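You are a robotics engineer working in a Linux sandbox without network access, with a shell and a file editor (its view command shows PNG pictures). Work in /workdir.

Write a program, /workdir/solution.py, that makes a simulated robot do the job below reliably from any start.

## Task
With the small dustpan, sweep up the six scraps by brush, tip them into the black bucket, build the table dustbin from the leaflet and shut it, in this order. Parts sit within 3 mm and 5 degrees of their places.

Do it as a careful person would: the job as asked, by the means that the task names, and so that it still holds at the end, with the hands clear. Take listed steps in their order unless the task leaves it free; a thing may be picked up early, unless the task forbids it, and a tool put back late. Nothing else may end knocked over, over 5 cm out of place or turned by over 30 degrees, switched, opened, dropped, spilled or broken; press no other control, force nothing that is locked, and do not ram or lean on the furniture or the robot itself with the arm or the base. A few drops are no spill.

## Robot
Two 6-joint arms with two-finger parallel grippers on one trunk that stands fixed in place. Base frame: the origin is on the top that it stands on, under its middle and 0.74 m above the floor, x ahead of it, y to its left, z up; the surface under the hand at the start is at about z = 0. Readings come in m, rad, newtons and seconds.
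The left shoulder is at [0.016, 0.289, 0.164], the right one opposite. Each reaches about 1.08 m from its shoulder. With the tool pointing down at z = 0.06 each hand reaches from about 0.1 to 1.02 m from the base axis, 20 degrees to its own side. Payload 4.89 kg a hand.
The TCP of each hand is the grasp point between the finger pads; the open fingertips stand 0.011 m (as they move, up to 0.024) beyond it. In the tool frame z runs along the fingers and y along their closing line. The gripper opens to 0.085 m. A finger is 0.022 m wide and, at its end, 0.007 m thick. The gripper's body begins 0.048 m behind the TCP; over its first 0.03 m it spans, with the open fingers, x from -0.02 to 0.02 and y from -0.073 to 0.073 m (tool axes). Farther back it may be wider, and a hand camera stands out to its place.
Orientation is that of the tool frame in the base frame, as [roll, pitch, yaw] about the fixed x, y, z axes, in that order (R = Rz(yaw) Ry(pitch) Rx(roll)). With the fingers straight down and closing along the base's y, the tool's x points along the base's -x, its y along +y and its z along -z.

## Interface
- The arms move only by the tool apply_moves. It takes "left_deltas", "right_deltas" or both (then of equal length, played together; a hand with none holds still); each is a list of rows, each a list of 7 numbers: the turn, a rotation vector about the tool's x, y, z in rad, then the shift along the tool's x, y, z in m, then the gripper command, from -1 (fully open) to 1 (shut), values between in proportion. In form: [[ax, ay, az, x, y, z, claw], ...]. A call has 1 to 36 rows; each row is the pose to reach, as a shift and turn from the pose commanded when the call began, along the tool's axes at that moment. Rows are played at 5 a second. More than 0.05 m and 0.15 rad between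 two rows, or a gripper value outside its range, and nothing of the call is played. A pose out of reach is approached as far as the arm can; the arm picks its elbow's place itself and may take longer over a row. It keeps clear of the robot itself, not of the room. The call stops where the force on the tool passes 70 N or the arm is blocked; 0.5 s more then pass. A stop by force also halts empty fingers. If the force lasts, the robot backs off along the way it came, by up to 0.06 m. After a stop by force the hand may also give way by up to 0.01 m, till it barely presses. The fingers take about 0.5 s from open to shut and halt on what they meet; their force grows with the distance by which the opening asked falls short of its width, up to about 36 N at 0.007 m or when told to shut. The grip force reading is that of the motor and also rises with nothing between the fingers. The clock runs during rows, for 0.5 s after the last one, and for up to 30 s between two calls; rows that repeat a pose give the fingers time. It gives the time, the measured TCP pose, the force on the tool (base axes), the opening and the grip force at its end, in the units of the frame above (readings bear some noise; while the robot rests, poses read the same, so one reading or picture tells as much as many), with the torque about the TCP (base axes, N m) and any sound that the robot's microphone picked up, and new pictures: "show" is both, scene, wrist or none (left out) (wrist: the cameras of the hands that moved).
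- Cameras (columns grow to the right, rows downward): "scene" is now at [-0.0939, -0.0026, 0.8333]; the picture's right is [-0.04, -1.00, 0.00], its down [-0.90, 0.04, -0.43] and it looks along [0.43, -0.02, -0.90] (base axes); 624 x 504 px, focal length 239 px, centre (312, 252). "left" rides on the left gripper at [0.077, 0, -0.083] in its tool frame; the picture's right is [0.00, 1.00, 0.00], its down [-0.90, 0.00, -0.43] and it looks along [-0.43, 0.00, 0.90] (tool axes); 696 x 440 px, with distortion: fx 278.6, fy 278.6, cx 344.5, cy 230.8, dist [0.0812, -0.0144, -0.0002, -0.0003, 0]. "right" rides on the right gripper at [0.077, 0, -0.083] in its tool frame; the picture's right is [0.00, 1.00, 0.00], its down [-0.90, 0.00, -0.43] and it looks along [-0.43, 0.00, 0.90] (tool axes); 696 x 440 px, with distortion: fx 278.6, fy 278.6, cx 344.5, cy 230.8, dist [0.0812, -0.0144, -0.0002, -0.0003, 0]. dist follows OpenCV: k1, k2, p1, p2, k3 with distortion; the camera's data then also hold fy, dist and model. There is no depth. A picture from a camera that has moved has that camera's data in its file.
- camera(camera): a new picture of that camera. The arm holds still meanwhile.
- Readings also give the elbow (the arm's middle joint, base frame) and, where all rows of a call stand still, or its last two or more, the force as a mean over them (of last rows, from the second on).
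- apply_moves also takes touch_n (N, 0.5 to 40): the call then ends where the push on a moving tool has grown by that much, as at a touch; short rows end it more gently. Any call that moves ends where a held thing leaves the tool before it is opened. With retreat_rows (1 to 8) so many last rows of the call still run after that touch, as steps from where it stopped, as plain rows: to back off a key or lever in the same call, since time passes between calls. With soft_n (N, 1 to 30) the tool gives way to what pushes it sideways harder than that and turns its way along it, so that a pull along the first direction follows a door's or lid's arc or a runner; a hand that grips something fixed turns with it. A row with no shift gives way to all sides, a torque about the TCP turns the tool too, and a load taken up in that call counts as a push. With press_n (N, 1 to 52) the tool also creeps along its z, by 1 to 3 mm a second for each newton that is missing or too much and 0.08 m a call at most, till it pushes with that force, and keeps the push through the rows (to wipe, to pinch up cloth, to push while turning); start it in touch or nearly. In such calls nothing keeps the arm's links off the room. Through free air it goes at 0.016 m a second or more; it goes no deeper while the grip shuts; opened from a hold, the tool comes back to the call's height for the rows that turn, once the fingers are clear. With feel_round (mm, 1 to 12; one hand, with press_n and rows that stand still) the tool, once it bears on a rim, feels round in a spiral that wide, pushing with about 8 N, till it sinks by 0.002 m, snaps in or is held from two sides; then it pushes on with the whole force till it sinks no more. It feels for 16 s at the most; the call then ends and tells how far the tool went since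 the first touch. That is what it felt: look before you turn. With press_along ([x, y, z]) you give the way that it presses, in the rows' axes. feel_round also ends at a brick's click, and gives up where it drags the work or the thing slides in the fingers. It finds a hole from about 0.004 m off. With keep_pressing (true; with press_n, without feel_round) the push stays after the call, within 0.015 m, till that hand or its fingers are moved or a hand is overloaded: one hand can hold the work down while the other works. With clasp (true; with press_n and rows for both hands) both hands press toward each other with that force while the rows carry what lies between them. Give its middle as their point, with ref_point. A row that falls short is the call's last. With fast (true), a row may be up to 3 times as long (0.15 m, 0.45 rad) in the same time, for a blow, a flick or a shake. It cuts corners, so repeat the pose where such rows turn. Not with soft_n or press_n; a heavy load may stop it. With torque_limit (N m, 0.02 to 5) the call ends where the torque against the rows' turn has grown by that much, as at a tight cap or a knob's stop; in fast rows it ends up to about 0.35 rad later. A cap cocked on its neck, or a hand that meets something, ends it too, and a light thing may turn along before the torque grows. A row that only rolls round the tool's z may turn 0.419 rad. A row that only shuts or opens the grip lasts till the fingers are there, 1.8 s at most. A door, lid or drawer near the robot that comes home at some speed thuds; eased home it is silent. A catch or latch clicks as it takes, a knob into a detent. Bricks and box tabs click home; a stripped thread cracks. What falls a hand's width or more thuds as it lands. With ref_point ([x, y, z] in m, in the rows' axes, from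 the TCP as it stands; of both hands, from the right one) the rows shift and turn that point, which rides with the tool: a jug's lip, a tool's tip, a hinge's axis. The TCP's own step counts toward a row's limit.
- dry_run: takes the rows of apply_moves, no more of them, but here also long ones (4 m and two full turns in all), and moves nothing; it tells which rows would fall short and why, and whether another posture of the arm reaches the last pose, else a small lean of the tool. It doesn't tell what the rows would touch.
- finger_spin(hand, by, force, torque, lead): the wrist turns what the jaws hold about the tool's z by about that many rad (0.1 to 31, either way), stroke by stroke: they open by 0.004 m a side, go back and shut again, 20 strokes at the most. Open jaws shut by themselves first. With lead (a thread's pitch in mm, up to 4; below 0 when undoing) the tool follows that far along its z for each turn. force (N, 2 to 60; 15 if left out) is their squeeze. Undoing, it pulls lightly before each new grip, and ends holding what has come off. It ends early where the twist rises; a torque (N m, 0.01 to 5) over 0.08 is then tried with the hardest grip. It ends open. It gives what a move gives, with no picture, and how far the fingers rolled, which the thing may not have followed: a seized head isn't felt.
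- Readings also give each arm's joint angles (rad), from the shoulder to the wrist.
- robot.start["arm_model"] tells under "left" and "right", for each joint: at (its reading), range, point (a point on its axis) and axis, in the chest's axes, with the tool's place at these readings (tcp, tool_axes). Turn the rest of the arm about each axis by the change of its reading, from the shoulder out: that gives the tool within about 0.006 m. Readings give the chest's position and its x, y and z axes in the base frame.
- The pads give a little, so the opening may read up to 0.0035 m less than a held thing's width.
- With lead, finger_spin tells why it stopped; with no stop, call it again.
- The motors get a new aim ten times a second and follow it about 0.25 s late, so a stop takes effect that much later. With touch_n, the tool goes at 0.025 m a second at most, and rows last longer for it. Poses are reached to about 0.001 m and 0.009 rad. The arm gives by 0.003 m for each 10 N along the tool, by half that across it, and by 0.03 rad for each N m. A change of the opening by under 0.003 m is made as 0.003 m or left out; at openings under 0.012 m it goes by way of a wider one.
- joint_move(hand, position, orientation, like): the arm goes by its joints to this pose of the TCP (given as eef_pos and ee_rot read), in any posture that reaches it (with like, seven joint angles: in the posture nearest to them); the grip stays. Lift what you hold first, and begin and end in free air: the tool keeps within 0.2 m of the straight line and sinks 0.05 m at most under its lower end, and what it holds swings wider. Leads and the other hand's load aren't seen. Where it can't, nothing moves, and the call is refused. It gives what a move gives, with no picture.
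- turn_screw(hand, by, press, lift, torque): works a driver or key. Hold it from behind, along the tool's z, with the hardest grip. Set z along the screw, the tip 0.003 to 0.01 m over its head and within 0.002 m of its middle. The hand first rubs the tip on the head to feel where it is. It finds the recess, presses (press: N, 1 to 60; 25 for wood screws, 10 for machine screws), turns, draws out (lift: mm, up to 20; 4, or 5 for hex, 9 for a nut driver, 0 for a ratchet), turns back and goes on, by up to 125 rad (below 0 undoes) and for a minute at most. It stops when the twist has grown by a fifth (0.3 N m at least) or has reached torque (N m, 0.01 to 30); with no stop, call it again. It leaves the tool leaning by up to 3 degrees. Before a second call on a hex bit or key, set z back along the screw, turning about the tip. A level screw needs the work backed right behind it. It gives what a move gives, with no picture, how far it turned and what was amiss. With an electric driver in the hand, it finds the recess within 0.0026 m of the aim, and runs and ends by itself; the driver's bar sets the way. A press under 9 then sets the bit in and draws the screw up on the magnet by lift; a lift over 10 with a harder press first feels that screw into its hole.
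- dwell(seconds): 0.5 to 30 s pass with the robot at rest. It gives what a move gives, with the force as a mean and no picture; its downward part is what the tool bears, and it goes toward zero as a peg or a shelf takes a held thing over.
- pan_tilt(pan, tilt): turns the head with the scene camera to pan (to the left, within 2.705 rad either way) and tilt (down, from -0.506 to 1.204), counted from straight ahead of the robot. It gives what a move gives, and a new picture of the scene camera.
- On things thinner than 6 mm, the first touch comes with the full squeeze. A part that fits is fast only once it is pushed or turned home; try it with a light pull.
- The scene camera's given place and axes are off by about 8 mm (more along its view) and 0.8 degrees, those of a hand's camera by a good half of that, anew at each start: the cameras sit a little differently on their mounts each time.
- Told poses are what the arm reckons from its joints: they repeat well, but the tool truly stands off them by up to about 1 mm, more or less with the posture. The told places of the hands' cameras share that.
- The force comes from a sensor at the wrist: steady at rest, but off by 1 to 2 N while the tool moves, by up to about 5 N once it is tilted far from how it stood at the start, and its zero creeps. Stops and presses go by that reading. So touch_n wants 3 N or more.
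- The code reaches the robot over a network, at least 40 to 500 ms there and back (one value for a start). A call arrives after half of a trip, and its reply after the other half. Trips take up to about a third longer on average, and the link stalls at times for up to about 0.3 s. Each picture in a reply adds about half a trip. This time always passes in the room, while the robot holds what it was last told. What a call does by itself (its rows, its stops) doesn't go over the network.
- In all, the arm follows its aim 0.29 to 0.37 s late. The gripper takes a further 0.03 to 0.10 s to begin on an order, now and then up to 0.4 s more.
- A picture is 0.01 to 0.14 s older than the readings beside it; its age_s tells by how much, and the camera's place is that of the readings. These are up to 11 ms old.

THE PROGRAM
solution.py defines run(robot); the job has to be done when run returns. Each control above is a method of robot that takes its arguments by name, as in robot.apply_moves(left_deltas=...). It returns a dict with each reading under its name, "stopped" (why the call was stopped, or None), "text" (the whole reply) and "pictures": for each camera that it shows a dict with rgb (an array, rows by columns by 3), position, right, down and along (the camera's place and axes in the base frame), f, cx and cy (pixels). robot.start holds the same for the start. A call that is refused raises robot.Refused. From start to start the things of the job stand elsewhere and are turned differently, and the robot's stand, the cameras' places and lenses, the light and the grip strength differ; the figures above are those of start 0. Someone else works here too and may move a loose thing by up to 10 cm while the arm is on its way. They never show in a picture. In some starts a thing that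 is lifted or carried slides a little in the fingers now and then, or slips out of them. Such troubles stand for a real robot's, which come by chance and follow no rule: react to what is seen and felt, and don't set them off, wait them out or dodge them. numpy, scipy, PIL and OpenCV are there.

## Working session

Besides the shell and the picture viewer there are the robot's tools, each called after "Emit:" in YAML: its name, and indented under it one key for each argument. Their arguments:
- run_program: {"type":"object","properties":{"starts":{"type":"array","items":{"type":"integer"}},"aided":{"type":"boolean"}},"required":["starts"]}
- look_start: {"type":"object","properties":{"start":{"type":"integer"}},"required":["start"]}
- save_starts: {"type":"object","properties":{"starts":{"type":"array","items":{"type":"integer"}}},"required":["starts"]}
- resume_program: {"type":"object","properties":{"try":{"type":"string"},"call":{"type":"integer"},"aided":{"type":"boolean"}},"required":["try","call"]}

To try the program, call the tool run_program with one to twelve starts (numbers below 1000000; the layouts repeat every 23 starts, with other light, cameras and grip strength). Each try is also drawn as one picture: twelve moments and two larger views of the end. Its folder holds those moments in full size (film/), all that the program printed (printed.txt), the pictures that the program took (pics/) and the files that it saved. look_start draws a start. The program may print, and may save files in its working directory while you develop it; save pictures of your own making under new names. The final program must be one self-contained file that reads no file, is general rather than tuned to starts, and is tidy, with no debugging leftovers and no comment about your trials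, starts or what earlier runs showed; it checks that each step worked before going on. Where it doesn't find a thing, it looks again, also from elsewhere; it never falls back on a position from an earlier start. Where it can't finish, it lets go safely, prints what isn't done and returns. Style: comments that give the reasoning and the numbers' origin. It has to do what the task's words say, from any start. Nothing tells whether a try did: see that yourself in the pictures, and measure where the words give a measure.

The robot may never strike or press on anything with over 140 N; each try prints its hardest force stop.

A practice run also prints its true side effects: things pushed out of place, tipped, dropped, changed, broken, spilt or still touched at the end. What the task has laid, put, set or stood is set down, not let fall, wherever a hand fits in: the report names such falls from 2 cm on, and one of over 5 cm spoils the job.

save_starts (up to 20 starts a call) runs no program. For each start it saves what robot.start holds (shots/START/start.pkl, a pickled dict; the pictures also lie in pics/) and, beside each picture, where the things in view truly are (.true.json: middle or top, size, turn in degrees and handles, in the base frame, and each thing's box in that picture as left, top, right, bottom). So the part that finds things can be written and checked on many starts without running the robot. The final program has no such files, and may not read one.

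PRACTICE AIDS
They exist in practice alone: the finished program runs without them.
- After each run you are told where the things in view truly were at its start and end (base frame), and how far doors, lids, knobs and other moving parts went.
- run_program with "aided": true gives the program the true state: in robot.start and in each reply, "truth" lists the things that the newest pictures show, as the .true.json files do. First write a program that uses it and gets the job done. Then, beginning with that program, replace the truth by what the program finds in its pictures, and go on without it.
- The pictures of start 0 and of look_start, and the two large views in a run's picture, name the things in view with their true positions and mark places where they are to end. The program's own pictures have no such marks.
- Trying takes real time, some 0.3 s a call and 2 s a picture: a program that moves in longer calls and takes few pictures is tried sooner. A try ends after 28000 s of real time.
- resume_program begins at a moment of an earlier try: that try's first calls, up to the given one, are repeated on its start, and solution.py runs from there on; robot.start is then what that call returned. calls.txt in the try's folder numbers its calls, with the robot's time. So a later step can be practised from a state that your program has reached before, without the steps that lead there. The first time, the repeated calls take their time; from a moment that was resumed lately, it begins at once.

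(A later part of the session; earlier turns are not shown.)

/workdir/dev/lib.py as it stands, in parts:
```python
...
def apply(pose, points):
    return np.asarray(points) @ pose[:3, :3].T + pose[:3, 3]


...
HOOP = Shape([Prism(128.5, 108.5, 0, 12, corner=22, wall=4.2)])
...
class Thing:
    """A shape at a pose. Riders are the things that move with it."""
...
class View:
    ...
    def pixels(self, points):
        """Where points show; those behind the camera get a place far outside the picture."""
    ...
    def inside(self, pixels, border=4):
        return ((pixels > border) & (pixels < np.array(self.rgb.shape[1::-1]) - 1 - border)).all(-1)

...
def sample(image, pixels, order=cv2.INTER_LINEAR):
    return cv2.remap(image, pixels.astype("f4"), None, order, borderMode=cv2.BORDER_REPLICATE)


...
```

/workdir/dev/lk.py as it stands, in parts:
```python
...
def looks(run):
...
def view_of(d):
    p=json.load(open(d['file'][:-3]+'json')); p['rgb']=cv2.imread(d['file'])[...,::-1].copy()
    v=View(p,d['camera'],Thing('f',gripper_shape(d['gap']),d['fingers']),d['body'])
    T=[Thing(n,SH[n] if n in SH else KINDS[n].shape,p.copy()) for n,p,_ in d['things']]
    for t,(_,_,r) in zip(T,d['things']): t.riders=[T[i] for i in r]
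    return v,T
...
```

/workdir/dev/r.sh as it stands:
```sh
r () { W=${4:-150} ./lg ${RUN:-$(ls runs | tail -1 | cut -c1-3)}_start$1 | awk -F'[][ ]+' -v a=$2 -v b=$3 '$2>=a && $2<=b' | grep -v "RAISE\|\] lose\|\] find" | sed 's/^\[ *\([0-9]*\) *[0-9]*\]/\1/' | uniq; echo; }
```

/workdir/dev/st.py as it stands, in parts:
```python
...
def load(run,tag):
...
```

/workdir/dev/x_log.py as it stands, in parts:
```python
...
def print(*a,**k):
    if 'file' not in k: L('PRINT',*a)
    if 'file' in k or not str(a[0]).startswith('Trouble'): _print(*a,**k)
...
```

```bash
cd /workdir && cat src/70_sweep.py
```

```text
# ---------------------------------------------------------------------------------------
# Sweeping. The pan stands on the table before the scraps. Strokes are given in the pan's
# frame, as rows of x, y and heading of the brush; heading 0 leads straight into the pan.
# ---------------------------------------------------------------------------------------

SCRAPS, SCRAP_RADIUS = 6, 0.009
BRISTLES = np.array([0.0385, 0.014])      # half their width and depth
MOUTH, DEEPEST = -0.045, 0.042            # where the brush runs straight from, and where it stops


def strokes_from(starts, headings):
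    """Strokes that curve from these starts to the pan's mouth and then run straight in."""
    mouth, t = np.array([0, MOUTH]), np.linspace(0, 1, 40)[:, None, None]
    starts = np.minimum(starts, (np.inf, MOUTH - 0.015))
    handle = 0.4 * norm(mouth - starts)[:, None]
    second, third = starts + handle * np.column_stack([-np.sin(headings), np.cos(headings)]), mouth - handle * (0, 1)
    curve = (1 - t) ** 3 * starts + 3 * t * (1 - t) ** 2 * second + 3 * t * t * (1 - t) * third + t ** 3 * mouth
    places = np.concatenate([curve, np.linspace(mouth, (0, DEEPEST), 19)[1:, None] + 0 * starts])
    way = np.gradient(places, axis=0)
    return np.dstack([places, np.arctan2(-way[..., 0], way[..., 1])]).transpose(1, 0, 2)


def bearing_of(scraps):
    """The heading that pushes scraps toward the pan's mouth."""
    return np.arctan2(scraps[:, 0], np.maximum(-scraps[:, 1], 0.02))


def strokes_for(scraps, turned=1.0, back=0.04, aside=0.0):
    """A stroke for each scrap, which begins so far behind it."""
    headings = bearing_of(scraps) * turned
    sine, cosine = np.sin(headings), np.cos(headings)
    return strokes_from(scraps + np.column_stack([back * sine + aside * cosine, aside * sine - back * cosine]), headings)


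def brush_poses(pan, stroke):
    """The bristles skim the table, and rise with the 3 mm of the pan's ramp."""
    return np.array([pan @ flat(x, y, heading, np.interp(y, (-0.017, 0.005), (0.0005, 0.004))) for x, y, heading in stroke])


def beside_brush(spots, rows):
    """Where spots (stroke, spot, xy) lie across and along the brush, and those two directions."""
    side = np.column_stack([np.cos(rows[:, 2]), np.sin(rows[:, 2])])[:, None]
    ahead = side[..., ::-1] * (-1, 1)
    return dot(spots - rows[:, None, :2], side), dot(spots - rows[:, None, :2], ahead), side, ahead


def brushed(spots, strokes):
    """Where scraps (stroke, scrap, xy) end up, if they are discs that the brush and each other push."""
    for rows in strokes.transpose(1, 0, 2):
        across, along, side, ahead = beside_brush(spots, rows)
        forward, sideways = BRISTLES[1] + SCRAP_RADIUS - along, BRISTLES[0] + SCRAP_RADIUS - np.abs(across)
        met = (forward > 0) & (along > -BRISTLES[1]) & (sideways > 0)
        glancing = sideways < 0.8 * SCRAP_RADIUS
        spots = spots + (met * ~glancing * forward)[..., None] * ahead + (met * glancing * sideways * np.sign(across))[..., None] * side
        between = spots[:, :, None] - spots[:, None]
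        spots = spots + (between * (np.maximum(2 * SCRAP_RADIUS / (norm(between) + 1e-6) - 1, 0) / 2)[..., None]).sum(2)
    return spots


def work_left(spots):
    """About how many more strokes' worth each scrap is. One that is wider of the middle than
    0.046 m at the lip fouls the pan's wall, and one beside the pan is lost for this round."""
    x, y = np.abs(spots[..., 0]), spots[..., 1]
    wide = np.maximum(x - 0.025 - 0.6 * np.maximum(-0.03 - y, 0), 0)
    return np.where((y > 0.03) & (x < 0.046), 0, 1 + 30 * np.minimum(wide, 0.05) + 2 * ((y > -0.012) & (x > 0.046)))


class Sweeper(Handler):
    """Sweeps the scraps into the pan and tips them into the bucket."""

    def __init__(self, robot):
        super().__init__(robot)
        self.tips_due = 0      # how often the pan is still to be tipped, unless it is seen to be empty

    def scraps(self):
        return [thing for thing in self.things if thing.name == "scrap"]

    def litter(self, views, middle, size, least):
        return Chart(views, middle, size, 0.002).litter(self.table, self.in_sight(*self.scraps()), least)

    def look_for_scraps(self, spot, count, pan=None):
        """Looks closely at the table round a spot, and notes the scraps that lie there now, and
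        where the pan stands, which a stroke may have shoved."""
        views = self.look_at(spot, 0.27, count, (15, 30, 45))
        if not views:
            return
        if pan and not self.follow_up(pan, views, ON_TABLE, least=FOUND):
            self.lose(pan)
        self.catch_up()      # or a thing that has been moved would pass for scraps
        found = [place for place in self.litter(views, spot[:2], 0.4, 0.6) if norm(place - spot) < 0.17]
        self.things = self.others(*[scrap for scrap in self.scraps() if norm(scrap.pose[:3, 3] - spot) < 0.17])
        self.things += [Thing("scrap", SCRAP, shift(*place)) for place in found]

    def find_scraps(self, views):
        """Whatever looks like a scrap in pictures of the whole table gets a closer look."""
        self.things = self.others(*self.scraps())
        self.catch_up()
        suspects = np.array(self.litter(views, self.table.pose[:2, 3], (0.78, 1.28), 0.55)).reshape(-1, 3)
        for _ in range(6):
            if len(suspects) and len(self.scraps()) < SCRAPS:
                spot = suspects[norm(suspects - suspects[0]) < 0.14].mean(0)
                self.look_for_scraps(spot, 3)
                suspects = suspects[norm(suspects - spot) > 0.14]

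    def pan_places(self, heap):
        """Where the pan could stand for a heap of scraps: a cost, its pose, poses that the brush
        would pass through and the loose things that are in the way of either."""
        pan, brush = self.named("pan"), self.named("brush")
        things = self.others(pan, brush, *self.scraps())
        for heading, gap, aside in itertools.product(np.arange(0, 360, 15) * DEG, (0.05, 0.07), (0, -0.02, 0.02)):
            spots = apply(turn(z=-heading), heap)
            pose = turn(z=heading) @ shift((spots[:, 0].min() + spots[:, 0].max()) / 2 + aside, spots[:, 1].max() + gap)
            spots, under = apply(inverse(pose), heap)[:, :2], apply(pose, PAN.skin)
            on_table = (np.abs(apply(inverse(self.table.pose), under)[:, :2]) < (0.39, 0.64)).all()
            if not on_table or distance_to([brush] + self.scraps(), under, 0.02).min() < 0.008 or from_feet(under).min() < 0.015:
                continue
            # Beside the robot's feet a scrap has to be taken with the end of the brush.
            keys = []
            for spot in spots:
                options = [brush_poses(pose, strokes_for(spot[None], aside=off)[0, :40:13]) for off in (0, -0.022, 0.022)]
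                keys += [poses for poses in options if from_feet(carried(poses, BRUSH.skin[::3])).min() > 0.008][:1]
            if keys:
                cost = 0.5 * work_left(spots).sum() + np.abs(bearing_of(spots)).max() + 3 * (len(spots) - len(keys))
                # A stroke may shove the pan by 0.07 m, and should not take it toward the robot then.
                cost += 8 * max(0.12 - apply(pose, (0, 0.07, 0))[0], 0)
                cost += 0.5 * (self.tips_due and abs(wrap(heading - yaw_of(pan.pose))) < 0.5)
                keys = np.concatenate(keys + [brush_poses(pose, [(0, DEEPEST, 0)])])
                swept = np.concatenate([under, carried(keys, BRUSH.skin[::3]).reshape(-1, 3)])
                met = [thing for thing in things if distance_to([thing], swept, 0.02).min() < 0.008]
                if all(thing.loose for thing in met):
                    yield cost + sum(0.4 + 8 * thing.shape.radius for thing in met), pose, keys, met

    def plan_sweep(self, heap):
        """The best of the pan's places at which the hands can work: its pose, the brush's tracks
        and the things to be cleared away. None, if there is none."""
        pan, brush = self.named("pan"), self.named("brush")
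        least, best = np.inf, None
        for cost, pose, keys, met in sorted(self.pan_places(heap), key=lambda place: place[0]):
            tracks = [Track(np.array([shift(z=0.04) @ keys[0], *keys]) @ turn(z=flip), False, 0) for flip in FLIPS]
            for thing, use, moved in ((pan, [lowering(pose)], []), (brush, tracks, [(pan, pose)])):
                with self.supposing(moved, met + self.scraps()):
                    cost += self.effort(thing, use) if cost < least else 0
            if cost < least:
                least, best = cost, (pose, tracks, met)
        return best

    def tipping(self, bucket):
        """The tracks that tip the pan over a long wall of a bucket at this pose. The lip, 110 mm
        wide, stays 7 mm over the mouth of 112 by 92 mm, and a little short of its middle."""
        return [Track([bucket @ flat(0, 0, flip, 0.121 + height) @ shift(y=0.01) @ turn(x=angle * DEG) for angle, height in
                       ((-8, 0.035), (0, 0.004), (15, 0), (30, 0), (45, 0), (60, 0), (72, 0))], False, 0) for flip in FLIPS]

    def ready_bucket(self):
        """Moves the bucket if the pan cannot be tipped into it where it stands."""
        pan, bucket = self.named("pan"), self.named("bucket")

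        def effort(pose):
            with self.supposing([(bucket, pose)], self.scraps()):
                tracks = [track for track in self.tipping(pose)
                          if distance_to(self.others(pan, bucket), carried(np.array(track.poses), PAN.skin), 0.03).min() > 0.01]
                return self.effort(pan, tracks) if tracks else np.inf

        if effort(bucket.pose) > DETOUR + 1:
            places = sorted(((effort(pose), pose) for pose in self.free_places(bucket, near=np.array([0.35, 0.1, 0]), count=6)),
                            key=lambda place: place[0])
            if np.isinf(places[0][0]):
                raise NoWay("there is no place for the bucket at which the pan could be tipped")
            self.bring(bucket, [lowering(pose, cost=cost) for cost, pose in places[:8] if np.isfinite(cost)])

    def stroke(self, hand, flip):
        """Makes the stroke that promises to leave the least work. Returns whether there was one."""
        pan, brush = self.named("pan"), self.load[hand]
        spots = apply(inverse(pan.pose), [scrap.pose[:3, 3] for scrap in self.scraps()])[:, :2]
        near = spots[(norm(spots) < 0.3) & (spots[:, 1] < 0.01)]
        if not len(near):
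            return False
        count = 500
        strokes = strokes_for(near[RANDOM.integers(len(near), size=count)], *RANDOM.uniform((0, 0.032, -0.028), (1.8, 0.06, 0.028), (count, 3)).T)
        # The brush must come down beside the scraps, for it flicks away one that it lands on.
        across, along = beside_brush(spots[None], strokes[:, 0])[:2]
        strokes = strokes[outside(np.abs(across) - BRISTLES[0], np.abs(along) - BRISTLES[1]).min(1) > SCRAP_RADIUS + 0.007]
        # The scraps' places are known to some 3 mm, so each stroke is tried on several guesses.
        left = np.mean([work_left(brushed(spots + RANDOM.normal(0, 0.003, spots.shape) + 0 * strokes[:, :1, :2], strokes)).sum(1)
                        for _ in range(4)], 0)
        cost = left + 0.25 * np.abs(np.diff(strokes[..., 2])).sum(1)
        things, load = self.others(brush, *self.scraps()), self.load_points(hand)
        for i in [i for i in np.argsort(cost) if left[i] < work_left(spots).sum() - 0.3][:80]:
            tools = brush_poses(pan.pose, strokes[i]) @ turn(z=flip) @ inverse(self.hold[hand])
            before = np.concatenate([[shift(z=0.035) @ tools[0]], tools[:40:3]])
            if (self.slack(hand, tools[::3], self.gap(hand), things, WORK).min() > 0
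                    and distance_to(things, carried(before, load), 0.02).min() > 0.005 and from_feet(carried(before, load)).min() > 0.005):
                try:
                    self.travel(hand, before[0], then=tools[::8])
                except NoWay:
                    continue
                self.check_load(hand, self.look(hand))
                tools = brush_poses(pan.pose, strokes[i]) @ turn(z=flip) @ inverse(self.hold[hand])
                # Bristles that are a few mm too high wedge a scrap against the lip, so the table is felt for.
                self.glide(hand, shift(z=0.006) @ tools[0], 0.2)
                if self.feel(hand, shift(z=-0.005) @ tools[0], MM, 3):
                    tools = shift(z=self.pose(hand)[2, 3] + 0.0005 - tools[0][2, 3]) @ tools
                self.glide(hand, tools[0], 0.2)
                self.follow(hand, tools[1:40], 0.2)
                # A slow push jams scraps against the lip; a brisk one, at 30 mm a row, takes them over it.
                self.tips_due = 2
                self.play(hand, [*tools[45::6], tools[-1]])
                # Backing off first frees the bristles, so that they lift no scrap.
                self.glide(hand, pan.pose @ shift(0, -0.012, 0.002) @ inverse(pan.pose) @ tools[-1], 0.15)
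                self.glide(hand, shift(z=0.06) @ self.pose(hand), 0.3)
                return True
        return False

    def brush_in(self, tracks, whim):
        """Strokes and looks in turn, for as long as that gets scraps into the pan."""
        pan, brush = self.named("pan"), self.named("brush")
        way = self.take(brush, tracks, whim)
        flip = math.pi * (way.track is tracks[1])
        for _ in range(10):
            before = pan.pose.copy()
            self.look_for_scraps(apply(pan.pose, (0, -0.08, 0)), 3, pan)
            # A scrap that has jammed against the lip, and shoved the pan, would do so again from the same side.
            if not self.scraps() or apart(before, pan.pose)[0] > 0.025 or not self.stroke(way.hand, flip):
                break
        self.stow(brush)

    def tip(self, whim):
        pan, bucket = self.named("pan"), self.named("bucket")
        self.catch_up()
        self.ready_bucket()
        way = self.take(pan, self.tipping(bucket.pose), whim)
        hand, poses = way.hand, np.array(way.track.poses)
        self.travel(hand, poses[0] @ inverse(self.hold[hand]), then=poses @ inverse(self.hold[hand]))
        view, before = self.look(hand), bucket.pose.copy()
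        self.check_load(hand, view)
        if not self.follow_up(bucket, [view], ON_TABLE):
            self.lose(bucket)
            raise Trouble("the bucket is not where it was")
        tools = bucket.pose @ inverse(before) @ poses @ inverse(self.hold[hand])
        # A shake along the pan's floor loosens what still clings.
        shake = shift(*0.008 * poses[-1][:3, 1]) @ tools[-1]
        self.follow(hand, lines(tools), 0.35)
        self.play(hand, [shake, tools[-1]] * 3 + [tools[-1]] * 2)
        self.follow(hand, lines(tools[::-1]), 0.7)
        self.tips_due -= 1
        self.stow(pan)
        if self.pan_is_empty():
            self.tips_due = 0
        else:
            print("Something seems to have stayed in the pan.")

    def pan_is_empty(self):
        """Scraps show as fine detail on the pan's floor, where glare and shade are smooth: 0.05 to 0.1
        in every picture, against 0.03 at most. The print on the floor is left out."""
        self.catch_up()
        pan, (x, y), details = self.named("pan"), np.mgrid[-46:47, 25:94], []
        views = self.look_at(apply(pan.pose, (0, 0.06, 0)), 0.24, 3, (10, 25))
        self.follow_up(pan, views, ON_TABLE)
        floor = apply(pan.pose, np.dstack([x, y, np.full_like(x, 4)]) * MM)
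        for view in views:
            shown = ~hidden(floor.reshape(-1, 3), view.camera[:3, 3], [pan] + view.fingers).reshape(x.shape)
            shown = ndimage.binary_erosion(shown, iterations=3, border_value=1) & ((np.abs(x) > 25) | (np.abs(y - 72) > 9))
            brightness = sample(view.tones, view.pixels(floor))[..., 0]
            details.append(ndimage.gaussian_filter(np.abs(brightness - ndimage.gaussian_filter(brightness, 1.5)) * shown, 4).max())
        return min(details, default=0) < 0.04

    def set_up(self, _):
        """Clears the way to a heap of scraps and sets the pan before it. Returns the brush's tracks."""
        pan, brush = self.named("pan"), self.named("brush")
        self.catch_up()
        spots = np.array([scrap.pose[:3, 3] for scrap in self.scraps()])
        together = norm(spots[:, None] - spots) < 0.16
        plan = next(filter(None, map(self.plan_sweep, [spots[together[together.sum(1).argmax()]], *spots[:, None]])), None)
        if not plan:
            raise NoWay("there is no place from which to sweep the scraps up")
        pose, tracks, blockers = plan
        self.reserved["sweeping"] = [pan.twin(pose)] + [brush.twin(key) for key in tracks[0].poses]
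        for thing in blockers:
            self.put_aside(thing)
        self.bring(pan, [lowering(pose)])
        return tracks

    def survey(self):
        self.find_scraps(super().survey())

    def sweep(self):
        """The pan goes from heap to heap, and is tipped only when the whole table is seen to be clean."""
        if not self.scraps():
            self.find_scraps(self.scan())
        if not self.scraps() and not self.homes:
            raise Stuck("no scraps are to be seen")
        for _ in range(10):
            if self.scraps():
                self.persist(functools.partial(self.brush_in, self.persist(self.set_up)))
                del self.reserved["sweeping"]
            elif self.tips_due:
                self.persist(self.tip)
            else:
                return
            if not self.scraps():
                self.find_scraps(self.scan())
        raise Stuck(f"{len(self.scraps())} scraps are still on the table")
```

```bash
cd /workdir && cat src/60_mover.py; cat dev/ed.py; cat dev/e_drop.py
```

```text
# ---------------------------------------------------------------------------------------
# Finding the way.
# ---------------------------------------------------------------------------------------

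# Room that is kept free. A hand at work moves slowly and has just looked; under way it lags
# and cuts corners. The robot itself refuses to bring a hand within 35 mm of its own links.
WORK, TRANSIT, OWN_ROOM, ARMS_APART = 0.0012, 0.012, 0.038, 0.035
# The arm's balls are rough and need more; least so the last six, which lie on the tool's axis.
ARM_ROOM = np.repeat([0.011, 0.006], [ARM_BALLS.stop - ARM_BALLS.start - 6, 6])
WAITING = {"right": shift(0.42, -0.40, 0.38) @ DOWN, "left": shift(0.45, 0.27, 0.38) @ DOWN}
MARKS = np.array([(0, 0, 0), (0.077, 0, -0.083), (0, 0, -HAND_LENGTH)])      # the TCP, the camera and the wrist


def lean_of(poses):
    """How far a tool leans from straight down."""
    return np.arccos(np.clip(-poses[..., 2, 2], -1, 1))


class Mover(Rig):
    """Moves the arms clear of the things, of the robot and of each other."""

    def __init__(self, robot):
        super().__init__(robot)
        self.things = []
        self.barred = {hand: np.zeros((0, *MARKS.shape)) for hand in HANDS}      # the marks of poses that the robot refused
        self.trail = collections.deque(maxlen=6)      # the last paths, each with the hand that went along it

    def others(self, *things):
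        """All things but these and their riders."""
        group = [member for thing in things if thing for member in thing.group()]
        return [thing for thing in self.things if thing not in group]

    def load_points(self, hand):
        return apply(inverse(self.pose(hand)), self.load[hand].points()) if self.load[hand] else NO_LOAD

    def balls(self, hand, poses=None):
        """The figure of an arm with its present opening and load; by default, as it stands."""
        return figure(hand, self.pose(hand)[None] if poses is None else poses, self.gap(hand), self.load_points(hand))

    def slack(self, hand, poses, gaps, things, spare, load=NO_LOAD, other_arm=None):
        """By how much each tool pose (rows) keeps more than the room due, for each ball of the
        robot and each other limit (columns). The other arm counts by the balls given, or else
        by its fixed column."""
        balls = figure(hand, poses, gaps, load)
        arm, hands, loads = balls[:, ARM_BALLS], balls[:, HAND_BALLS], balls[:, LOAD_BALLS]
        if other_arm is None:
            other_arm = self.balls(OTHER[hand])[0, COLUMN]

        def room(some, within):
            return np.minimum(distance_to(things, some[..., :3], within), some[..., 2]) - some[..., 3]

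        # A small load is not carried over a deep thing, from which it could not be got out again.
        small = len(load) and norm(np.ptp(load, axis=0)) < 0.125
        mouths = [thing.room(loads[..., :3]).min(1) - spare / 2 for thing in things if small and thing.name in ("bucket", "shell")]
        # The balls round the gripper's body and links are rougher than those of the pads, and a load may sag.
        rough = np.minimum(HAND[:, 5] - HAND[:, 5].min(), 0.003)
        return np.column_stack([
            room(arm, 0.095) - ARM_ROOM - spare, room(hands, 0.06) - spare - rough, room(loads, 0.03) - 1.7 * spare,
            0.1 * joints(hand, poses)[1], *mouths,
            ball_gaps(hands, balls[:, LOWER_ARM]) - OWN_ROOM, ball_gaps(hands, balls[:, FOREARM_BALLS]) - 0.015,
            ball_gaps(balls[:, WRIST_BALLS], balls[:, LOWER_ARM]) - 0.02, ball_gaps(loads, balls[:, :WRIST_BALLS.start]) - 0.015,
            ball_gaps(balls[:, ARM_BALLS.start:], MAST) - 0.018, ball_gaps(balls[:, FOREARM_BALLS.stop:LOAD_BALLS.start], TRUNK),
            self.off_barred(hand, poses), ball_gaps(balls[:, ARM_BALLS.start:], other_arm) - ARMS_APART])

    def off_barred(self, hand, poses):
        return norm(carried(poses, MARKS)[:, None] - self.barred[hand]).max(2).min(1, initial=1.0) - 0.05

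    def route(self, hand, start, goal, gap, things, load=NO_LOAD, other_arm=None, low=False):
        """Legs that lead from start to goal, or None. The hand rises no higher than it must, so that
        a thing which slips out does not fall far; to stay low it may also go round what is tall."""
        def check(poses):
            return self.slack(hand, poses, gap, things, TRANSIT, load, other_arm)

        ends = np.stack([start, goal])
        tight = check(ends)
        if self.slack(hand, ends[1:], gap, things, 0, load, other_arm).min() < -0.002:
            return None

        def free(poses):
            # Where an end is in a tight spot, the room is won back as the hand gets away from it.
            away = [0.1 * norm(poses[:, :2, 3] - end[:2, 3]) + 0.01 * norm(rotvec(inverse(end) @ poses)) for end in ends]
            due = np.minimum(np.minimum(tight[0] + away[0][:, None], tight[1] + away[1][:, None]), 0) - 0.0007
            return (check(poses) >= due).all()

        def swung(a, b):
            for winding in (0, 1, -1):
                poses = swing(hand, a, b, winding)
                if joints(hand, poses)[1].min() > min(joints(hand, ends)[1].min(), 0) - 0.02 and free(poses[::4]) and free(poses):
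                    return poses
            return None

        if apart(start, goal)[0] < 0.05 and apart(start, goal)[1] < 0.3 and free(line(start, goal, 0.008)):
            return [line(start, goal)]
        tops = [[start], [goal]]
        for height in np.arange(min(start[2, 3], goal[2, 3]), 0.48, 0.03):
            for top in tops:
                if top[-1][2, 3] < height < top[-1][2, 3] + 0.031 and free(line(top[-1], raised(top[-1], height), 0.01)):
                    top.append(raised(top[-1], height))
            a, b = tops[0][-1], tops[1][-1]
            if height < max(a[2, 3], b[2, 3]) + 1e-6 and (across := swung(a, b)) is not None:
                return [line(start, a), across, line(b, goal)]
            if low and 0.045 < height - ends[:, 2, 3].max() < 0.075 and (legs := self.detour(hand, tops, check, swung, (height - 0.03, height))):
                return legs
        return self.detour(hand, tops, check, swung, (0.2, 0.5))

    def detour(self, hand, tops, check, swung, heights):
        """Legs by way of a third pose, drawn at random between two heights; tops are the poses above
        the start and the goal that can be reached straight up."""
        start, goal = tops[0][0], tops[1][0]
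        vias = np.array([shift(*RANDOM.uniform((0.1, -0.65, heights[0]), (0.65, 0.65, heights[1])) - end[:3, 3]) @ end for end in (start, goal) * 150])
        vias[:, :3, :3] = Rotation.from_rotvec(RANDOM.uniform(-2, 2, (len(vias), 1)) * UP).as_matrix() @ vias[:, :3, :3]
        vias = vias[joints(hand, vias)[1] > 0.1]
        vias = vias[check(vias).min(1) > 0]
        for via in vias[np.argsort(norm(vias[:, :3, 3] - start[:3, 3]) + norm(vias[:, :3, 3] - goal[:3, 3]))][:25]:
            a, b = ([pose for pose in top if pose[2, 3] <= via[2, 3] or pose is top[0]][-1] for top in tops)
            if (there := swung(a, via)) is not None and (back := swung(via, b)) is not None:
                return [line(start, a), there, back, line(b, goal)]
        return None

    def parkings(self, hand, busy):
        """Poses, the nearest first, in which this arm is clear of the things and of these balls."""
        here, side = self.pose(hand), MIRROR[hand]
        poses = [raised(here, height) for height in (0.25, 0.35)]
        for bearing, reach, height in itertools.product(np.arange(-140, 70, 20) * DEG, (0.3, 0.42, 0.55), (0.25, 0.38, 0.5)):
            place = (SHOULDER * (1, 1, 0) + (reach * math.cos(bearing), reach * math.sin(bearing), height)) * side
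            if self.load[hand]:
                poses += [shift(*place) @ turn(z=yaw) @ shift(*-here[:3, 3]) @ here for yaw in (-1, 0, 1)]
            else:
                poses.append(shift(*place) @ turn(z=bearing * side[1]) @ DOWN)
        poses = np.array(poses)
        poses = poses[joints(hand, poses)[1] > 0]
        poses = poses[self.slack(hand, poses, self.gap(hand), self.others(self.load[hand]), TRANSIT, self.load_points(hand),
                                 self.balls(OTHER[hand])[0]).min(1) > 0]
        gaps = np.array([ball_gaps(balls, busy) for balls in self.balls(hand, poses)[:, ARM_BALLS.start:]])
        # An arm that waits on its own side is least likely to be in the way again.
        cost = 0.5 * norm(poses[:, :3, 3] - here[:3, 3]) + norm(poses[:, :3, 3] - WAITING[hand][:3, 3]) - 3 * np.minimum(gaps, 0.15)
        return [poses[i] for i in np.argsort(cost) if gaps[i] > ARMS_APART]

    def in_the_way(self, hand, busy):
        return ball_gaps(self.balls(hand)[0, ARM_BALLS.start:], busy) < ARMS_APART

    def my_route(self, hand, goal, other_arm=None):
        load = self.load[hand]
        return self.route(hand, self.pose(hand), goal, self.gap(hand), self.others(load), self.load_points(hand), other_arm, bool(load))

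    def run_legs(self, hand, legs, then=()):
        """Runs the legs and returns True, unless the robot would refuse one of their poses or of
        those that come then. Such a pose is barred from later plans."""
        if sum(map(len, [*legs, then])) > 1 and (pose := self.refused(hand, np.array([*np.concatenate(legs), *then]))) is not None:
            self.barred[hand] = np.concatenate([self.barred[hand], carried(pose[None], MARKS)])
            return False
        if sum(map(len, legs)) > 1:
            self.trail.append((hand, np.concatenate([self.pose(hand)[None], *legs])))
        for leg in legs:
            if max(apart(self.pose(hand), leg[-1])) > 0.002 or len(leg) > 1:
                self.follow(hand, leg, 0.6 if self.load[hand] else 1.0)
        return True

    def make_way(self, hand, busy):
        """Legs that take this arm out of the space of these balls: each way that there is."""
        if not self.in_the_way(hand, busy):
            yield [self.pose(hand)[None]]
        for pose in self.parkings(hand, busy)[:5]:
            if legs := self.my_route(hand, pose, self.balls(OTHER[hand])[0]):
                yield legs

    def withdraw(self, hand):
        """Takes an arm to its own side. Where the arms hem each other in, they first go back the ways they came."""
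        middle = np.array([(x, 0.1 * MIRROR[hand][1], z, 0.2) for x in (0.1, 0.3, 0.5) for z in (0, 0.25, 0.5)], "f4")
        while not (legs := next(self.make_way(hand, middle), [])) and self.trail:
            last, path = self.trail.pop()
            path = np.concatenate([line(self.pose(last), path[-1]), path[::-1]])
            if self.slack(last, path, self.gap(last), self.others(self.load[last]), 0, self.load_points(last),
                          self.balls(OTHER[last])[0]).min() > -0.003:
                self.follow(last, path, 0.6)
        self.run_legs(hand, legs)

    def plan(self, hand, goal, work):
        """Legs on which the other arm makes way, and legs for this hand to its goal; or None.
        Best is if the other arm is clear of the shortest route, and not only of the work."""
        other = OTHER[hand]
        if legs := self.my_route(hand, goal):
            for aside in self.make_way(other, np.concatenate([work, thinned(self.balls(hand, np.concatenate(legs)))])):
                return aside, legs
            for aside in itertools.islice(self.make_way(other, work), 3):
                if legs := self.my_route(hand, goal, self.balls(other, aside[-1][-1:])[0]):
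                    return aside, legs
        return None

    def travel(self, hand, goal, then=(), sight=np.zeros((0, 4), "f4"), other_stays=False):
        """Takes a hand to a pose. The other arm first makes way, also for the poses that this
        hand takes then and for the balls round a line of sight, unless it is to stay."""
        ahead = np.array([goal, *then])
        for _ in range(4):
            if self.off_barred(hand, ahead).min() < 0:
                break
            if other_stays:
                plan = [], self.my_route(hand, goal, self.balls(OTHER[hand])[0])
            else:
                work = np.concatenate([thinned(self.balls(hand, ahead)), sight])
                plan = self.plan(hand, goal, work)
                if not plan and self.my_route(hand, goal):
                    self.withdraw(hand)
                    plan = self.plan(hand, goal, work)
            if not plan or not plan[1]:
                break
            if self.run_legs(OTHER[hand], plan[0]) and self.run_legs(hand, plan[1], then):
                return
        raise NoWay(f"the {hand} hand finds no way to {goal[:3, 3].round(2)}")


def thinned(balls):
    """One list of the balls of several figures, with one ball left of all that nearly coincide."""
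    balls = balls[:, ARM_BALLS.start:].reshape(-1, 4)
    balls = balls[np.argsort(-balls[:, 3], kind="stable")]
    return balls[np.unique(np.rint(balls[:, :3] / 0.02), axis=0, return_index=True)[1]] + np.float32((0, 0, 0, 0.008))


def sub(f,a,b):
    import glob
    f=glob.glob('/workdir/src/%s*'%f)[0] if f.isdigit() else f
    s=open(f).read(); assert s.count(a)==1,(f,a,s.count(a)); open(f,'w').write(s.replace(a,b))
# lifts things as for the bin and lets them slip out under way
Watcher.survey(job)
rng=np.random.default_rng(int(job.named('shell').pose[0,3]*1e6))
for name,z in cfg['drops']:
    t=job.named(name)
    try:
        job.catch_up()
        places=job.free_places(t,near=np.array([0.3,0,0]),count=2)
        trs=[Track([shift(z=z)@p],False,0) for p in places[:12]]
        way=job.take(t,trs); h=way.hand
        goal=way.track.poses[0]@inverse(job.hold[h]); u=rng.normal(size=2); u=0.06*u/norm(u)
        job.travel(h,shift(*-u)@goal,then=[shift(*u)@goal])
        w=rng.uniform(-0.06,0.06); st=job.pose(h)
        ps=np.array([shift(*(u*0.35*k))@shift(*st[:3,3])@turn(z=w*k)@shift(*-st[:3,3])@st for k in range(1,7)])
        rows=job.rows(h,inverse(st)@ps); rows[2:,6]=1-2*(way.grasp.width+0.004)/FULL_GAP
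        job.reading=job.robot.apply_moves(**{h+'_deltas':rows.tolist()}); job.claw[h]=rows[-1,6]; job.load[h]=None
        job.grip(h,FULL_GAP); job.glide(h,shift(z=0.08)@job.pose(h))
        t.put(flat(*t.middle()[:2],yaw_of(t.pose))@job.attitude(t)); t.put(shift(z=0)@t.pose)
        job.lose(t); mid=t.middle().copy()
        vs=job.look_at(mid*(1,1,0)+0.02*UP,0.33,4,(15,30,45))
        c=[x for x in _S['truth'] if _TN.get(x['name'])==name or (name=='collar' and 'lid' in x['name'])]
        L('LANDED',name,z,'pic',_S['pics'],'from',np.round(mid*1000),[(x['name'],np.round(np.array(x['centre'])*1000).tolist(),x['yaw'],x['tilt']) for x in c])
        job.missing.remove(t); t.loose=False
        if c:
            for g in t.group(): job.things.remove(g)
            job.things.append(Thing('scrap',Shape([Prism(2000*t.shape.radius,2000*t.shape.radius,0,140 if name in('collar','bucket','shell') else 40,corner=900*t.shape.radius)]),shift(*c[0]['centre'][:2])))
    except (Trouble,Stuck) as e:
        L('FAILED',name,e); job.empty_hands()
job.stand_clear()
```

```bash
cd /workdir && echo '{}' > dev/cfg.json; for d in runs/05[0-5]_start*; do grep -q "left the tool\|slipped" $d/log.txt 2>/dev/null && { echo "== $d"; grep -A400 -m1 "left the tool\|slipped" $d/log.txt | grep "left the tool\|slipped\|locate\|sits\|Stopped" | head -5 | cut -c1-170; }; done; cat dev/crop.py
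```

```text
== runs/055_start1
[ 666  1242]   STOPPED stopped in row 5 (right hand): the held thing left the tool; the commanded pose is now the measured one
[ 666  1242]   RAISE Trouble the right hand stopped in row 5 (right hand): the held thing left the tool; the commanded pose is now the measured one in travel
[ 666  1242]  PRINT Trouble: the right hand stopped in row 5 (right hand): the held thing left the tool; the commanded pose is now the measured one.
[ 680  1265]   locate bucket 0.76 (267.0 -234.6 0.0 y178 t0.0)  | true-mid [-0.  1.  0.] y178.0 t0
[ 715  1330]  sits True [ 0.3 -0.3 -0.4]
== runs/055_start10
[ 601  1100]   STOPPED stopped in row 17 (right hand): the held thing left the tool; the commanded pose is now the measured one
[ 601  1100]   RAISE Trouble the right hand stopped in row 17 (right hand): the held thing left the tool; the commanded pose is now the measured one in travel
[ 601  1100]  PRINT Trouble: the right hand stopped in row 17 (right hand): the held thing left the tool; the commanded pose is now the measured one.
[ 614  1122]   locate plinth 0.53 (187.3 -86.7 0.0 y-45 t0.0)  | true-mid [-0. -0. -0.] y135.0 t0
[ 667  1202]  sits True [0.7 0.9 2.4]
== runs/055_start11
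[ 336   634]    STOPPED stopped in row 8 (left hand): the held thing left the tool; the commanded pose is now the measured one
[ 336   634]    RAISE Trouble the left hand stopped in row 8 (left hand): the held thing left the tool; the commanded pose is now the measured one in travel
[ 336   634]   PRINT Trouble: the left hand stopped in row 8 (left hand): the held thing left the tool; the commanded pose is now the measured one.
[ 350   652]    locate bucket 0.43 (23.1 372.8 0.0 y-131 t0.0)  | true-mid [322.  15.  -1.] y106.0 t77
[ 402   755] PRINT Stopped: no hand can take the bucket as it is needed
== runs/055_start2
[ 772  1399]   STOPPED stopped in row 25 (left hand): the held thing left the tool; the commanded pose is now the measured one
[ 772  1399]   RAISE Trouble the left hand stopped in row 25 (left hand): the held thing left the tool; the commanded pose is now the measured one in travel
[ 772  1399]  PRINT Trouble: the left hand stopped in row 25 (left hand): the held thing left the tool; the commanded pose is now the measured one.
[ 787  1423]   locate hoop 0.42 (438.0 -16.7 0.0 y147 t0.0)  | true-mid [-0.  1.  5.] y146.0 t175
[ 827  1484]  sits False [-4.   1.1 -2.5]
== runs/055_start6
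[ 650  1153]   STOPPED stopped in row 11 (left hand): the held thing left the tool; the commanded pose is now the measured one
[ 650  1153]   RAISE Trouble the left hand stopped in row 11 (left hand): the held thing left the tool; the commanded pose is now the measured one in travel
[ 650  1153]  PRINT Trouble: the left hand stopped in row 11 (left hand): the held thing left the tool; the commanded pose is now the measured one.
[ 663  1168]  sits False [ 3.7 -0.9 -6.1]
[ 663  1168] PRINT Stopped: no hand can take the hoop as it is needed
== runs/055_start9
[ 783  1614]   STOPPED stopped in row 10 (right hand): the held thing left the tool; the commanded pose is now the measured one
[ 783  1614]   RAISE Trouble the right hand stopped in row 10 (right hand): the held thing left the tool; the commanded pose is now the measured one in travel
[ 783  1614]  PRINT Trouble: the right hand stopped in row 10 (right hand): the held thing left the tool; the commanded pose is now the measured one.
[ 800  1648]   locate hoop 0.54 (376.0 43.0 0.0 y-81 t0.0)  | true-mid [1. 0. 0.] y-81.0 t0
[ 838  1719]  sits True [1.2 1.4 0.2]
# crop.py RUN size x y z pic... : crops round a world point
import sys,glob,cv2,numpy as np
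sys.path.insert(0,'/workdir/dev')
from lk import *
run=sys.argv[1]; S=float(sys.argv[2]); L=looks(run); ims=[]
for a in sys.argv[3:]:
    n,*p=a.split(','); v=view_of(L[int(n)])[0]
    if p: pt=np.array(list(map(float,p))+[0])[:3]/1000
    c=v.pixels(pt); r=S/norm(v.camera[:3,3]-pt)*280/2
    M=np.array([[150/r,0,150-c[0]*150/r],[0,150/r,150-c[1]*150/r]])
    im=cv2.warpAffine(v.rgb[...,::-1].copy(),M,(300,300),flags=cv2.INTER_CUBIC); cv2.putText(im,n,(3,14),0,0.5,(0,255,255),1); ims.append(im)
ims+=[0*ims[0]]*(-len(ims)%4 if len(ims)>4 else 0)
cv2.imwrite('/workdir/pics/t.png',np.vstack([np.hstack(ims[i:i+4]) for i in range(0,len(ims),4)]))
```

```bash
cd /workdir && . dev/r.sh; RUN=055 r 6 636 665 170; RUN=055 r 11 322 352 170; cat runs/055_start11/printed.txt | tail -5; ls runs/055_start11
```

```text
636 fu plinth pic122 0.59/815 d[0.1 0.1 0. ] 0.1deg (261.2 100.6 -0.0 y-90 t0.0) | T [-0. 0. -0.] y90.0 t0
636 fu bucket pic122 0.78/467 d[0. 1.1 0. ] 0.4deg (261.3 101.7 46.0 y-89 t0.1) | T [-0. 0. -0.] y91.0 t0
636 sits True [-1.1 0. 0. ]
636 ==== 7 lay the hoop on (real 1279s)
636 seat hoop 0.01
636 pick hoop <left w4 c1.61 at[ -0. -52. 29.] lean0>
641 fu hoop pic123 0.73/261 d[-0.2 0.5 0. ] 0.1deg (405.0 251.7 -0.0 y-82 t0.0) | T [-0. 0. 0.] y-82.0 t0
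645 fu hoop pic124 0.71/181 d[ 0.1 -0.5 -0.1] 0.2deg (405.2 251.6 -0.1 y-82 t0.1) | T [-0. 0. 0.] y-82.0 t0
647 hold hoop pic125 0.81/159 0.81/159 d[-0.3 0. -0.1] r[ 0. -0.1 -0.1] (404.9 251.8 24.9 y-81 t0.2) | T [0. 0. 0.] y-82.0 t0
647 put left to(261.2 100.6 157.5 y-90 t0.0) plinth bucket
650 STOPPED stopped in row 11 (left hand): the held thing left the tool; the commanded pose is now the measured one
650 PRINT Trouble: the left hand stopped in row 11 (left hand): the held thing left the tool; the commanded pose is now the measured one.
663 fu plinth pic128 0.61/1075 d[ 0. -0.2 0. ] 0.1deg (261.3 100.4 -0.0 y-90 t0.0) | T [-0. 1. -0.] y90.0 t0
663 fu hoop pic128 0.55/573 d[-0.9 -3.7 -6.1] 3.4deg (260.3 97.0 143.9 y-90 t3.4) | T [ 48. 193. -144.] y-33.0 t180
663 sits False [ 3.7 -0.9 -6.1]
663 PRINT Trouble: no hand can take the hoop as it is needed.
663 seat hoop 0.01
663 PRINT Trouble: no hand can take the hoop as it is needed.
663 PRINT Stopped: no hand can take the hoop as it is needed

323 locate bucket 0.82 (239.6 363.5 0.0 y-75 t0.0) | T [-1. -1. -0.] y105.0 t0
323 pick bucket <left w3 c1.36 at[ 0. 48. 120.] lean3>
328 fu bucket pic63 0.79/151 d[ 0.7 -0.2 0. ] 0.0deg (240.3 363.3 0.0 y-75 t0.0) | T [-1. -0. -0.] y105.0 t0
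332 fu bucket pic64 0.66/125 d[0.7 0.2 0.3] 0.4deg (241.3 363.8 0.2 y-76 t0.3) | T [-1. 0. -0.] y105.0 t0
334 hold bucket pic65 0.83/122 0.82/122 d[ 0.2 -0. 0.4] r[-0.3 -0. 0.1] (240.9 363.3 25.0 y-76 t0.3) | T [-1. -0. 0.] y104.0 t0
334 put left to(310.0 -180.0 0.0 y60 t0.0)
336 STOPPED stopped in row 8 (left hand): the held thing left the tool; the commanded pose is now the measured one
336 HEARD thud
336 PRINT Trouble: the left hand stopped in row 8 (left hand): the held thing left the tool; the commanded pose is now the measured one.
350 locate bucket 0.43 (23.1 372.8 0.0 y-131 t0.0) | T [322. 15. -1.] y106.0 t77
350 PRINT Trouble: no hand can take the bucket as it is needed.
350 tip 0.25
350 bring bucket
350 PRINT Trouble: no hand can take the bucket as it is needed.
350 scan

Stopped: no hand can take the bucket as it is needed
calls.txt
film
film.png
log.txt
looks.pkl
pics
printed.txt
snap1.pkl
solution.py
```

```bash
cd /workdir && export OMP_NUM_THREADS=1; python3 dev/crop.py 055_start11 0.4 66,345,388,50 67 68 && cp pics/t.png pics/t1.png && python3 dev/crop.py 055_start6 0.3 126,261,100,150 127 128 && python3 -c "
import cv2,numpy as np
cv2.imwrite('pics/t.png',np.vstack([cv2.imread('pics/t1.png'),cv2.imread('pics/t.png')]))"
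```

```text
(no output)
```

View /workdir/pics/t.png

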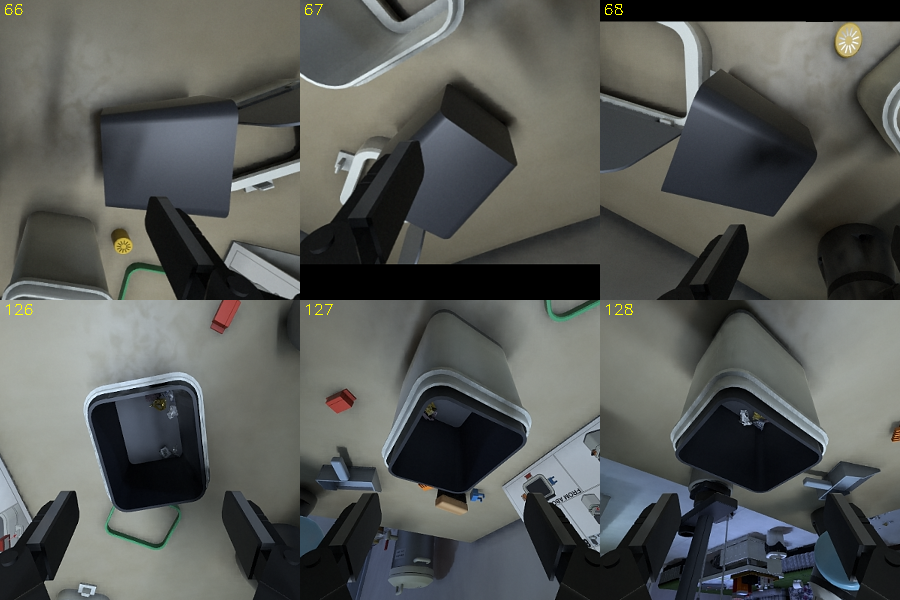

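```bash
cd /workdir && sed -n 1,107p src/30_rig.py | grep -v '^\s*$' | cut -c1-170; grep -n "^def " src/10_geometry.py src/20_body.py | cut -d: -f3- | tr '\n' ' '; grep -n -A12 "^class Shape" src/40_shapes.py | head -30
```

```text
# ---------------------------------------------------------------------------------------
# Driving the robot.
# ---------------------------------------------------------------------------------------
class Rig:
    """Moves the hands to poses in the base frame. Rows count from the pose commanded last,
    which is not told; the measured pose stands in for it, so that errors do not add up."""
    def __init__(self, robot):
        self.robot, self.reading = robot, robot.start
        self.claw = {hand: -1.0 for hand in HANDS}
        self.load = {hand: None for hand in HANDS}      # the thing that a hand holds
        self.hold = {hand: None for hand in HANDS}      # its pose in the tool frame
        self.heard = ""
    def pose(self, hand):
        pose = shift(*self.reading[hand + "_eef_pos"])
        pose[:3, :3] = Rotation.from_euler("xyz", self.reading[hand + "_ee_rot"]).as_matrix()
        return pose
    def gap(self, hand):
        return min(max(self.reading[hand + "_finger_gap"], 0.0), FULL_GAP)
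    def rows(self, hand, steps):
        return np.column_stack([rotvec(steps), steps[:, :3, 3], np.full(len(steps), self.claw[hand])])
    def refused(self, hand, path):
        """The first pose of a path at which the robot would stop, to keep clear of itself; or None."""
        poses = path[np.unique(np.linspace(0, len(path) - 1, 36).round().astype(int))]
        rows = self.rows(hand, inverse(self.pose(hand)) @ poses)
        # A dry run takes turns as they are written, so they must count on beyond half a turn.
        for before, row in itertools.pairwise(rows):
            if norm(row[:3] - before[:3]) > math.pi:
                row[:3] *= 1 - 2 * math.pi / norm(row[:3])
        rows = rows[:np.append(norm(rows[:, :3]) > 4.5, True).argmax()]      # toward a full turn the axis is lost
        try:
            found = re.search(r"row (\d+): the arm would meet", self.robot.dry_run(**{hand + "_deltas": rows.tolist()})["text"])
        except self.robot.Refused:      # too long a path to be judged
            return None
        return poses[int(found[1]) - 1] if found else None
    def send(self, steps, **options):
        """One call, with the steps that each hand is to make. Returns why it stopped, or None."""
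        options.update({hand + "_deltas": self.rows(hand, poses).tolist() for hand, poses in steps.items()})
        try:
            self.reading = self.robot.apply_moves(**options)
        except self.robot.Refused as refusal:
            raise Trouble(f"a move was refused: {refusal}") from refusal
        self.heard += " " + (self.reading.get("heard") or "")
        for hand, thing in self.load.items():
            if thing:
                thing.put(self.pose(hand) @ self.hold[hand])
        return self.reading["stopped"]
    def play(self, hand, poses, **options):
        """Plays one row a pose. Returns whether that ended at a touch which was felt for."""
        start = self.pose(hand)
        for first in range(0, len(poses), 36):
            rows = np.array(poses[first:first + 36])
            stopped = self.send({hand: inverse(start) @ rows}, **options)
            if stopped and "as much as was asked" in stopped:
                return True
            if stopped:
                raise Trouble(f"the {hand} hand {stopped}")
            # Poses are reached to 0.009 rad, which skews the far end of a long call by some mm.
            distance, angle = apart(self.pose(hand), rows[-1])
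            if distance > 0.012 or angle > 0.05:
                raise Trouble(f"the {hand} hand fell {distance:.3f} m and {angle:.2f} rad short")
            start = rows[-1]
        return False
    def follow(self, hand, path, pace=1.0):
        """Runs along a path at this share of the top speed (a row may be 0.05 m and 0.15 rad),
        with a soft start and stop. The last pose is repeated, since the arm lags by 0.37 s."""
        path = np.concatenate([self.pose(hand)[None], path])
        steps = inverse(path[:-1]) @ path[1:]
        cost = np.maximum(norm(steps[:, :3, 3]) / 0.047, norm(rotvec(steps)) / 0.14) / pace
        clock = np.concatenate([[0], np.cumsum(cost + 1e-9)])
        count = math.ceil(clock[-1]) + (2 if clock[-1] > 1.5 else 0)
        speed = np.minimum(1, np.minimum(np.arange(1, count + 1), np.arange(count, 0, -1)) / 2.5)
        rows = []
        for at in np.cumsum(speed) / speed.sum() * clock[-1]:
            i = min(np.searchsorted(clock, at, side="right") - 1, len(steps) - 1)
            part = (at - clock[i]) / (clock[i + 1] - clock[i])
            rows.append(path[i] @ nudge(part * np.concatenate([steps[i, :3, 3], rotvec(steps[i])])))
        self.play(hand, rows + rows[-1:])
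    def glide(self, hand, goal, pace=0.4):
        self.follow(hand, line(self.pose(hand), goal), pace)
    def feel(self, hand, goal, step=0.004, force=4.0):
        """Goes straight toward a pose and tells whether it touched something on the way. A stop
        comes 0.25 s late, so the last 5 mm, where a touch is likeliest, go in rows of 1 mm."""
        start = self.pose(hand)
        way = goal[:3, 3] - start[:3, 3]
        near = shift(*-way * min(0.005 / (norm(way) + 1e-9), 1)) @ goal
        return self.play(hand, np.concatenate([line(start, near, step), line(near, goal, MM)]), touch_n=force)
    def grip(self, hand, gap):
        """Asks for this opening, 0 being the hardest grip, and returns the one reached."""
        claw = float(np.clip(1 - 2 * gap / FULL_GAP, -1, 1))
        if claw != self.claw[hand]:
            self.claw[hand] = claw
            self.send({hand: np.tile(np.eye(4), (3, 1, 1))})
        return self.gap(hand)
def shift(x=0.0, y=0.0, z=0.0): def turn(x=0.0, y=0.0, z=0.0): def flat(x, y, yaw, z=0.0): def nudge(six): def inverse(pose): def apply(pose, points): def rotvec(pose): def yaw_of(pose): def tilt_of(pose): def wrap(angle, period=2 * math.pi): def apart(a, b): def line(a, b, step=0.02, angle_step=0.1): def raised(pose, height): def lines(poses, step=0.02, angle_step=0.1): def dot(a, b): def norm(a): def tip_reach(gap): def joints(hand, poses): def arm_balls(hand, poses, angles): def finger_balls(side): def hand_balls(gaps): def carried(poses, points): def figure(hand, poses, gaps, load=NO_LOAD): def from_feet(points): def ball_gaps(a, b): def swing(hand, a, b, winding=0): 71:class Shape:
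72-    """A union of prisms. Strokes are further edges, as lists of corner points in mm."""
73-
74-    def __init__(self, prisms, strokes=(), step=0.004):
75-        solids = [prism for prism in prisms if prism.role != "recess"]
76-        into = inverse(np.array([prism.frame for prism in solids]))
77-        self.axes = into[:, :3, :3].transpose(2, 1, 0).reshape(3, -1).astype("f4")
78-        self.origins = into[:, :3, 3].T.astype("f4")
79-        self.half = np.array([prism.half for prism in solids], "f4").T
80-        self.corner = np.array([prism.corner for prism in solids], "f4")
81-        self.wall = np.array([prism.wall or 9.0 for prism in solids], "f4")
82-        self.slope = np.array([prism.taper / prism.half[2] / 2 for prism in solids], "f4")
83-        self.footprints = [prism.skin(min(2 * step, 0.012)) for prism in solids]
```

```bash
cd /workdir/dev && export OMP_NUM_THREADS=1 && cat > tint.py <<'E'
from lk import *
for s in range(12):
    L=looks('055_start%d'%s); out=[]
    ref=pickle.load(open(glob.glob('/workdir/runs/055_start%d'%s)[0]+'/snap1.pkl','rb'))['things']
    hp=[p for n,p,*_ in ref if n=='hoop'][0]; h=Thing('hoop',HOOP,hp)
    for k in range(1,13):
        v,T=view_of(L[k])
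        pts=apply(hp,np.array([(x,y*0.05215,0.010) for x in np.linspace(-.035,.035,8) for y in(-1,1)]))
        px=v.pixels(pts); ok=v.inside(px)
        if ok.sum()>8: out.append(np.median(sample(v.tones,px[ok][None])[0][:,1:]-v.table_tint,0))
    print(s,np.round(np.percentile(out,[20,50,80],axis=0),2).tolist())
E
python3 tint.py
```

```text
0 [[-0.48, -0.09], [-0.38, -0.08], [-0.36, -0.07]]
1 [[-0.33, -0.09], [-0.29, -0.06], [-0.21, -0.05]]
2 [[-0.43, -0.09], [-0.33, -0.08], [-0.29, -0.06]]
3 [[-0.42, -0.11], [-0.41, -0.1], [-0.36, -0.08]]
4 [[-0.42, -0.07], [-0.38, -0.06], [-0.3, -0.04]]
5 [[-0.41, -0.1], [-0.37, -0.09], [-0.34, -0.06]]
6 [[-0.42, -0.09], [-0.37, -0.08], [-0.35, -0.07]]
7 [[-0.42, -0.09], [-0.35, -0.07], [-0.29, -0.05]]
8 [[-0.48, -0.1], [-0.4, -0.09], [-0.33, -0.08]]
9 [[-0.41, -0.09], [-0.35, -0.08], [-0.29, -0.06]]
10 [[-0.42, -0.08], [-0.35, -0.07], [-0.31, -0.05]]
11 [[-0.47, -0.1], [-0.42, -0.09], [-0.36, -0.08]]
```

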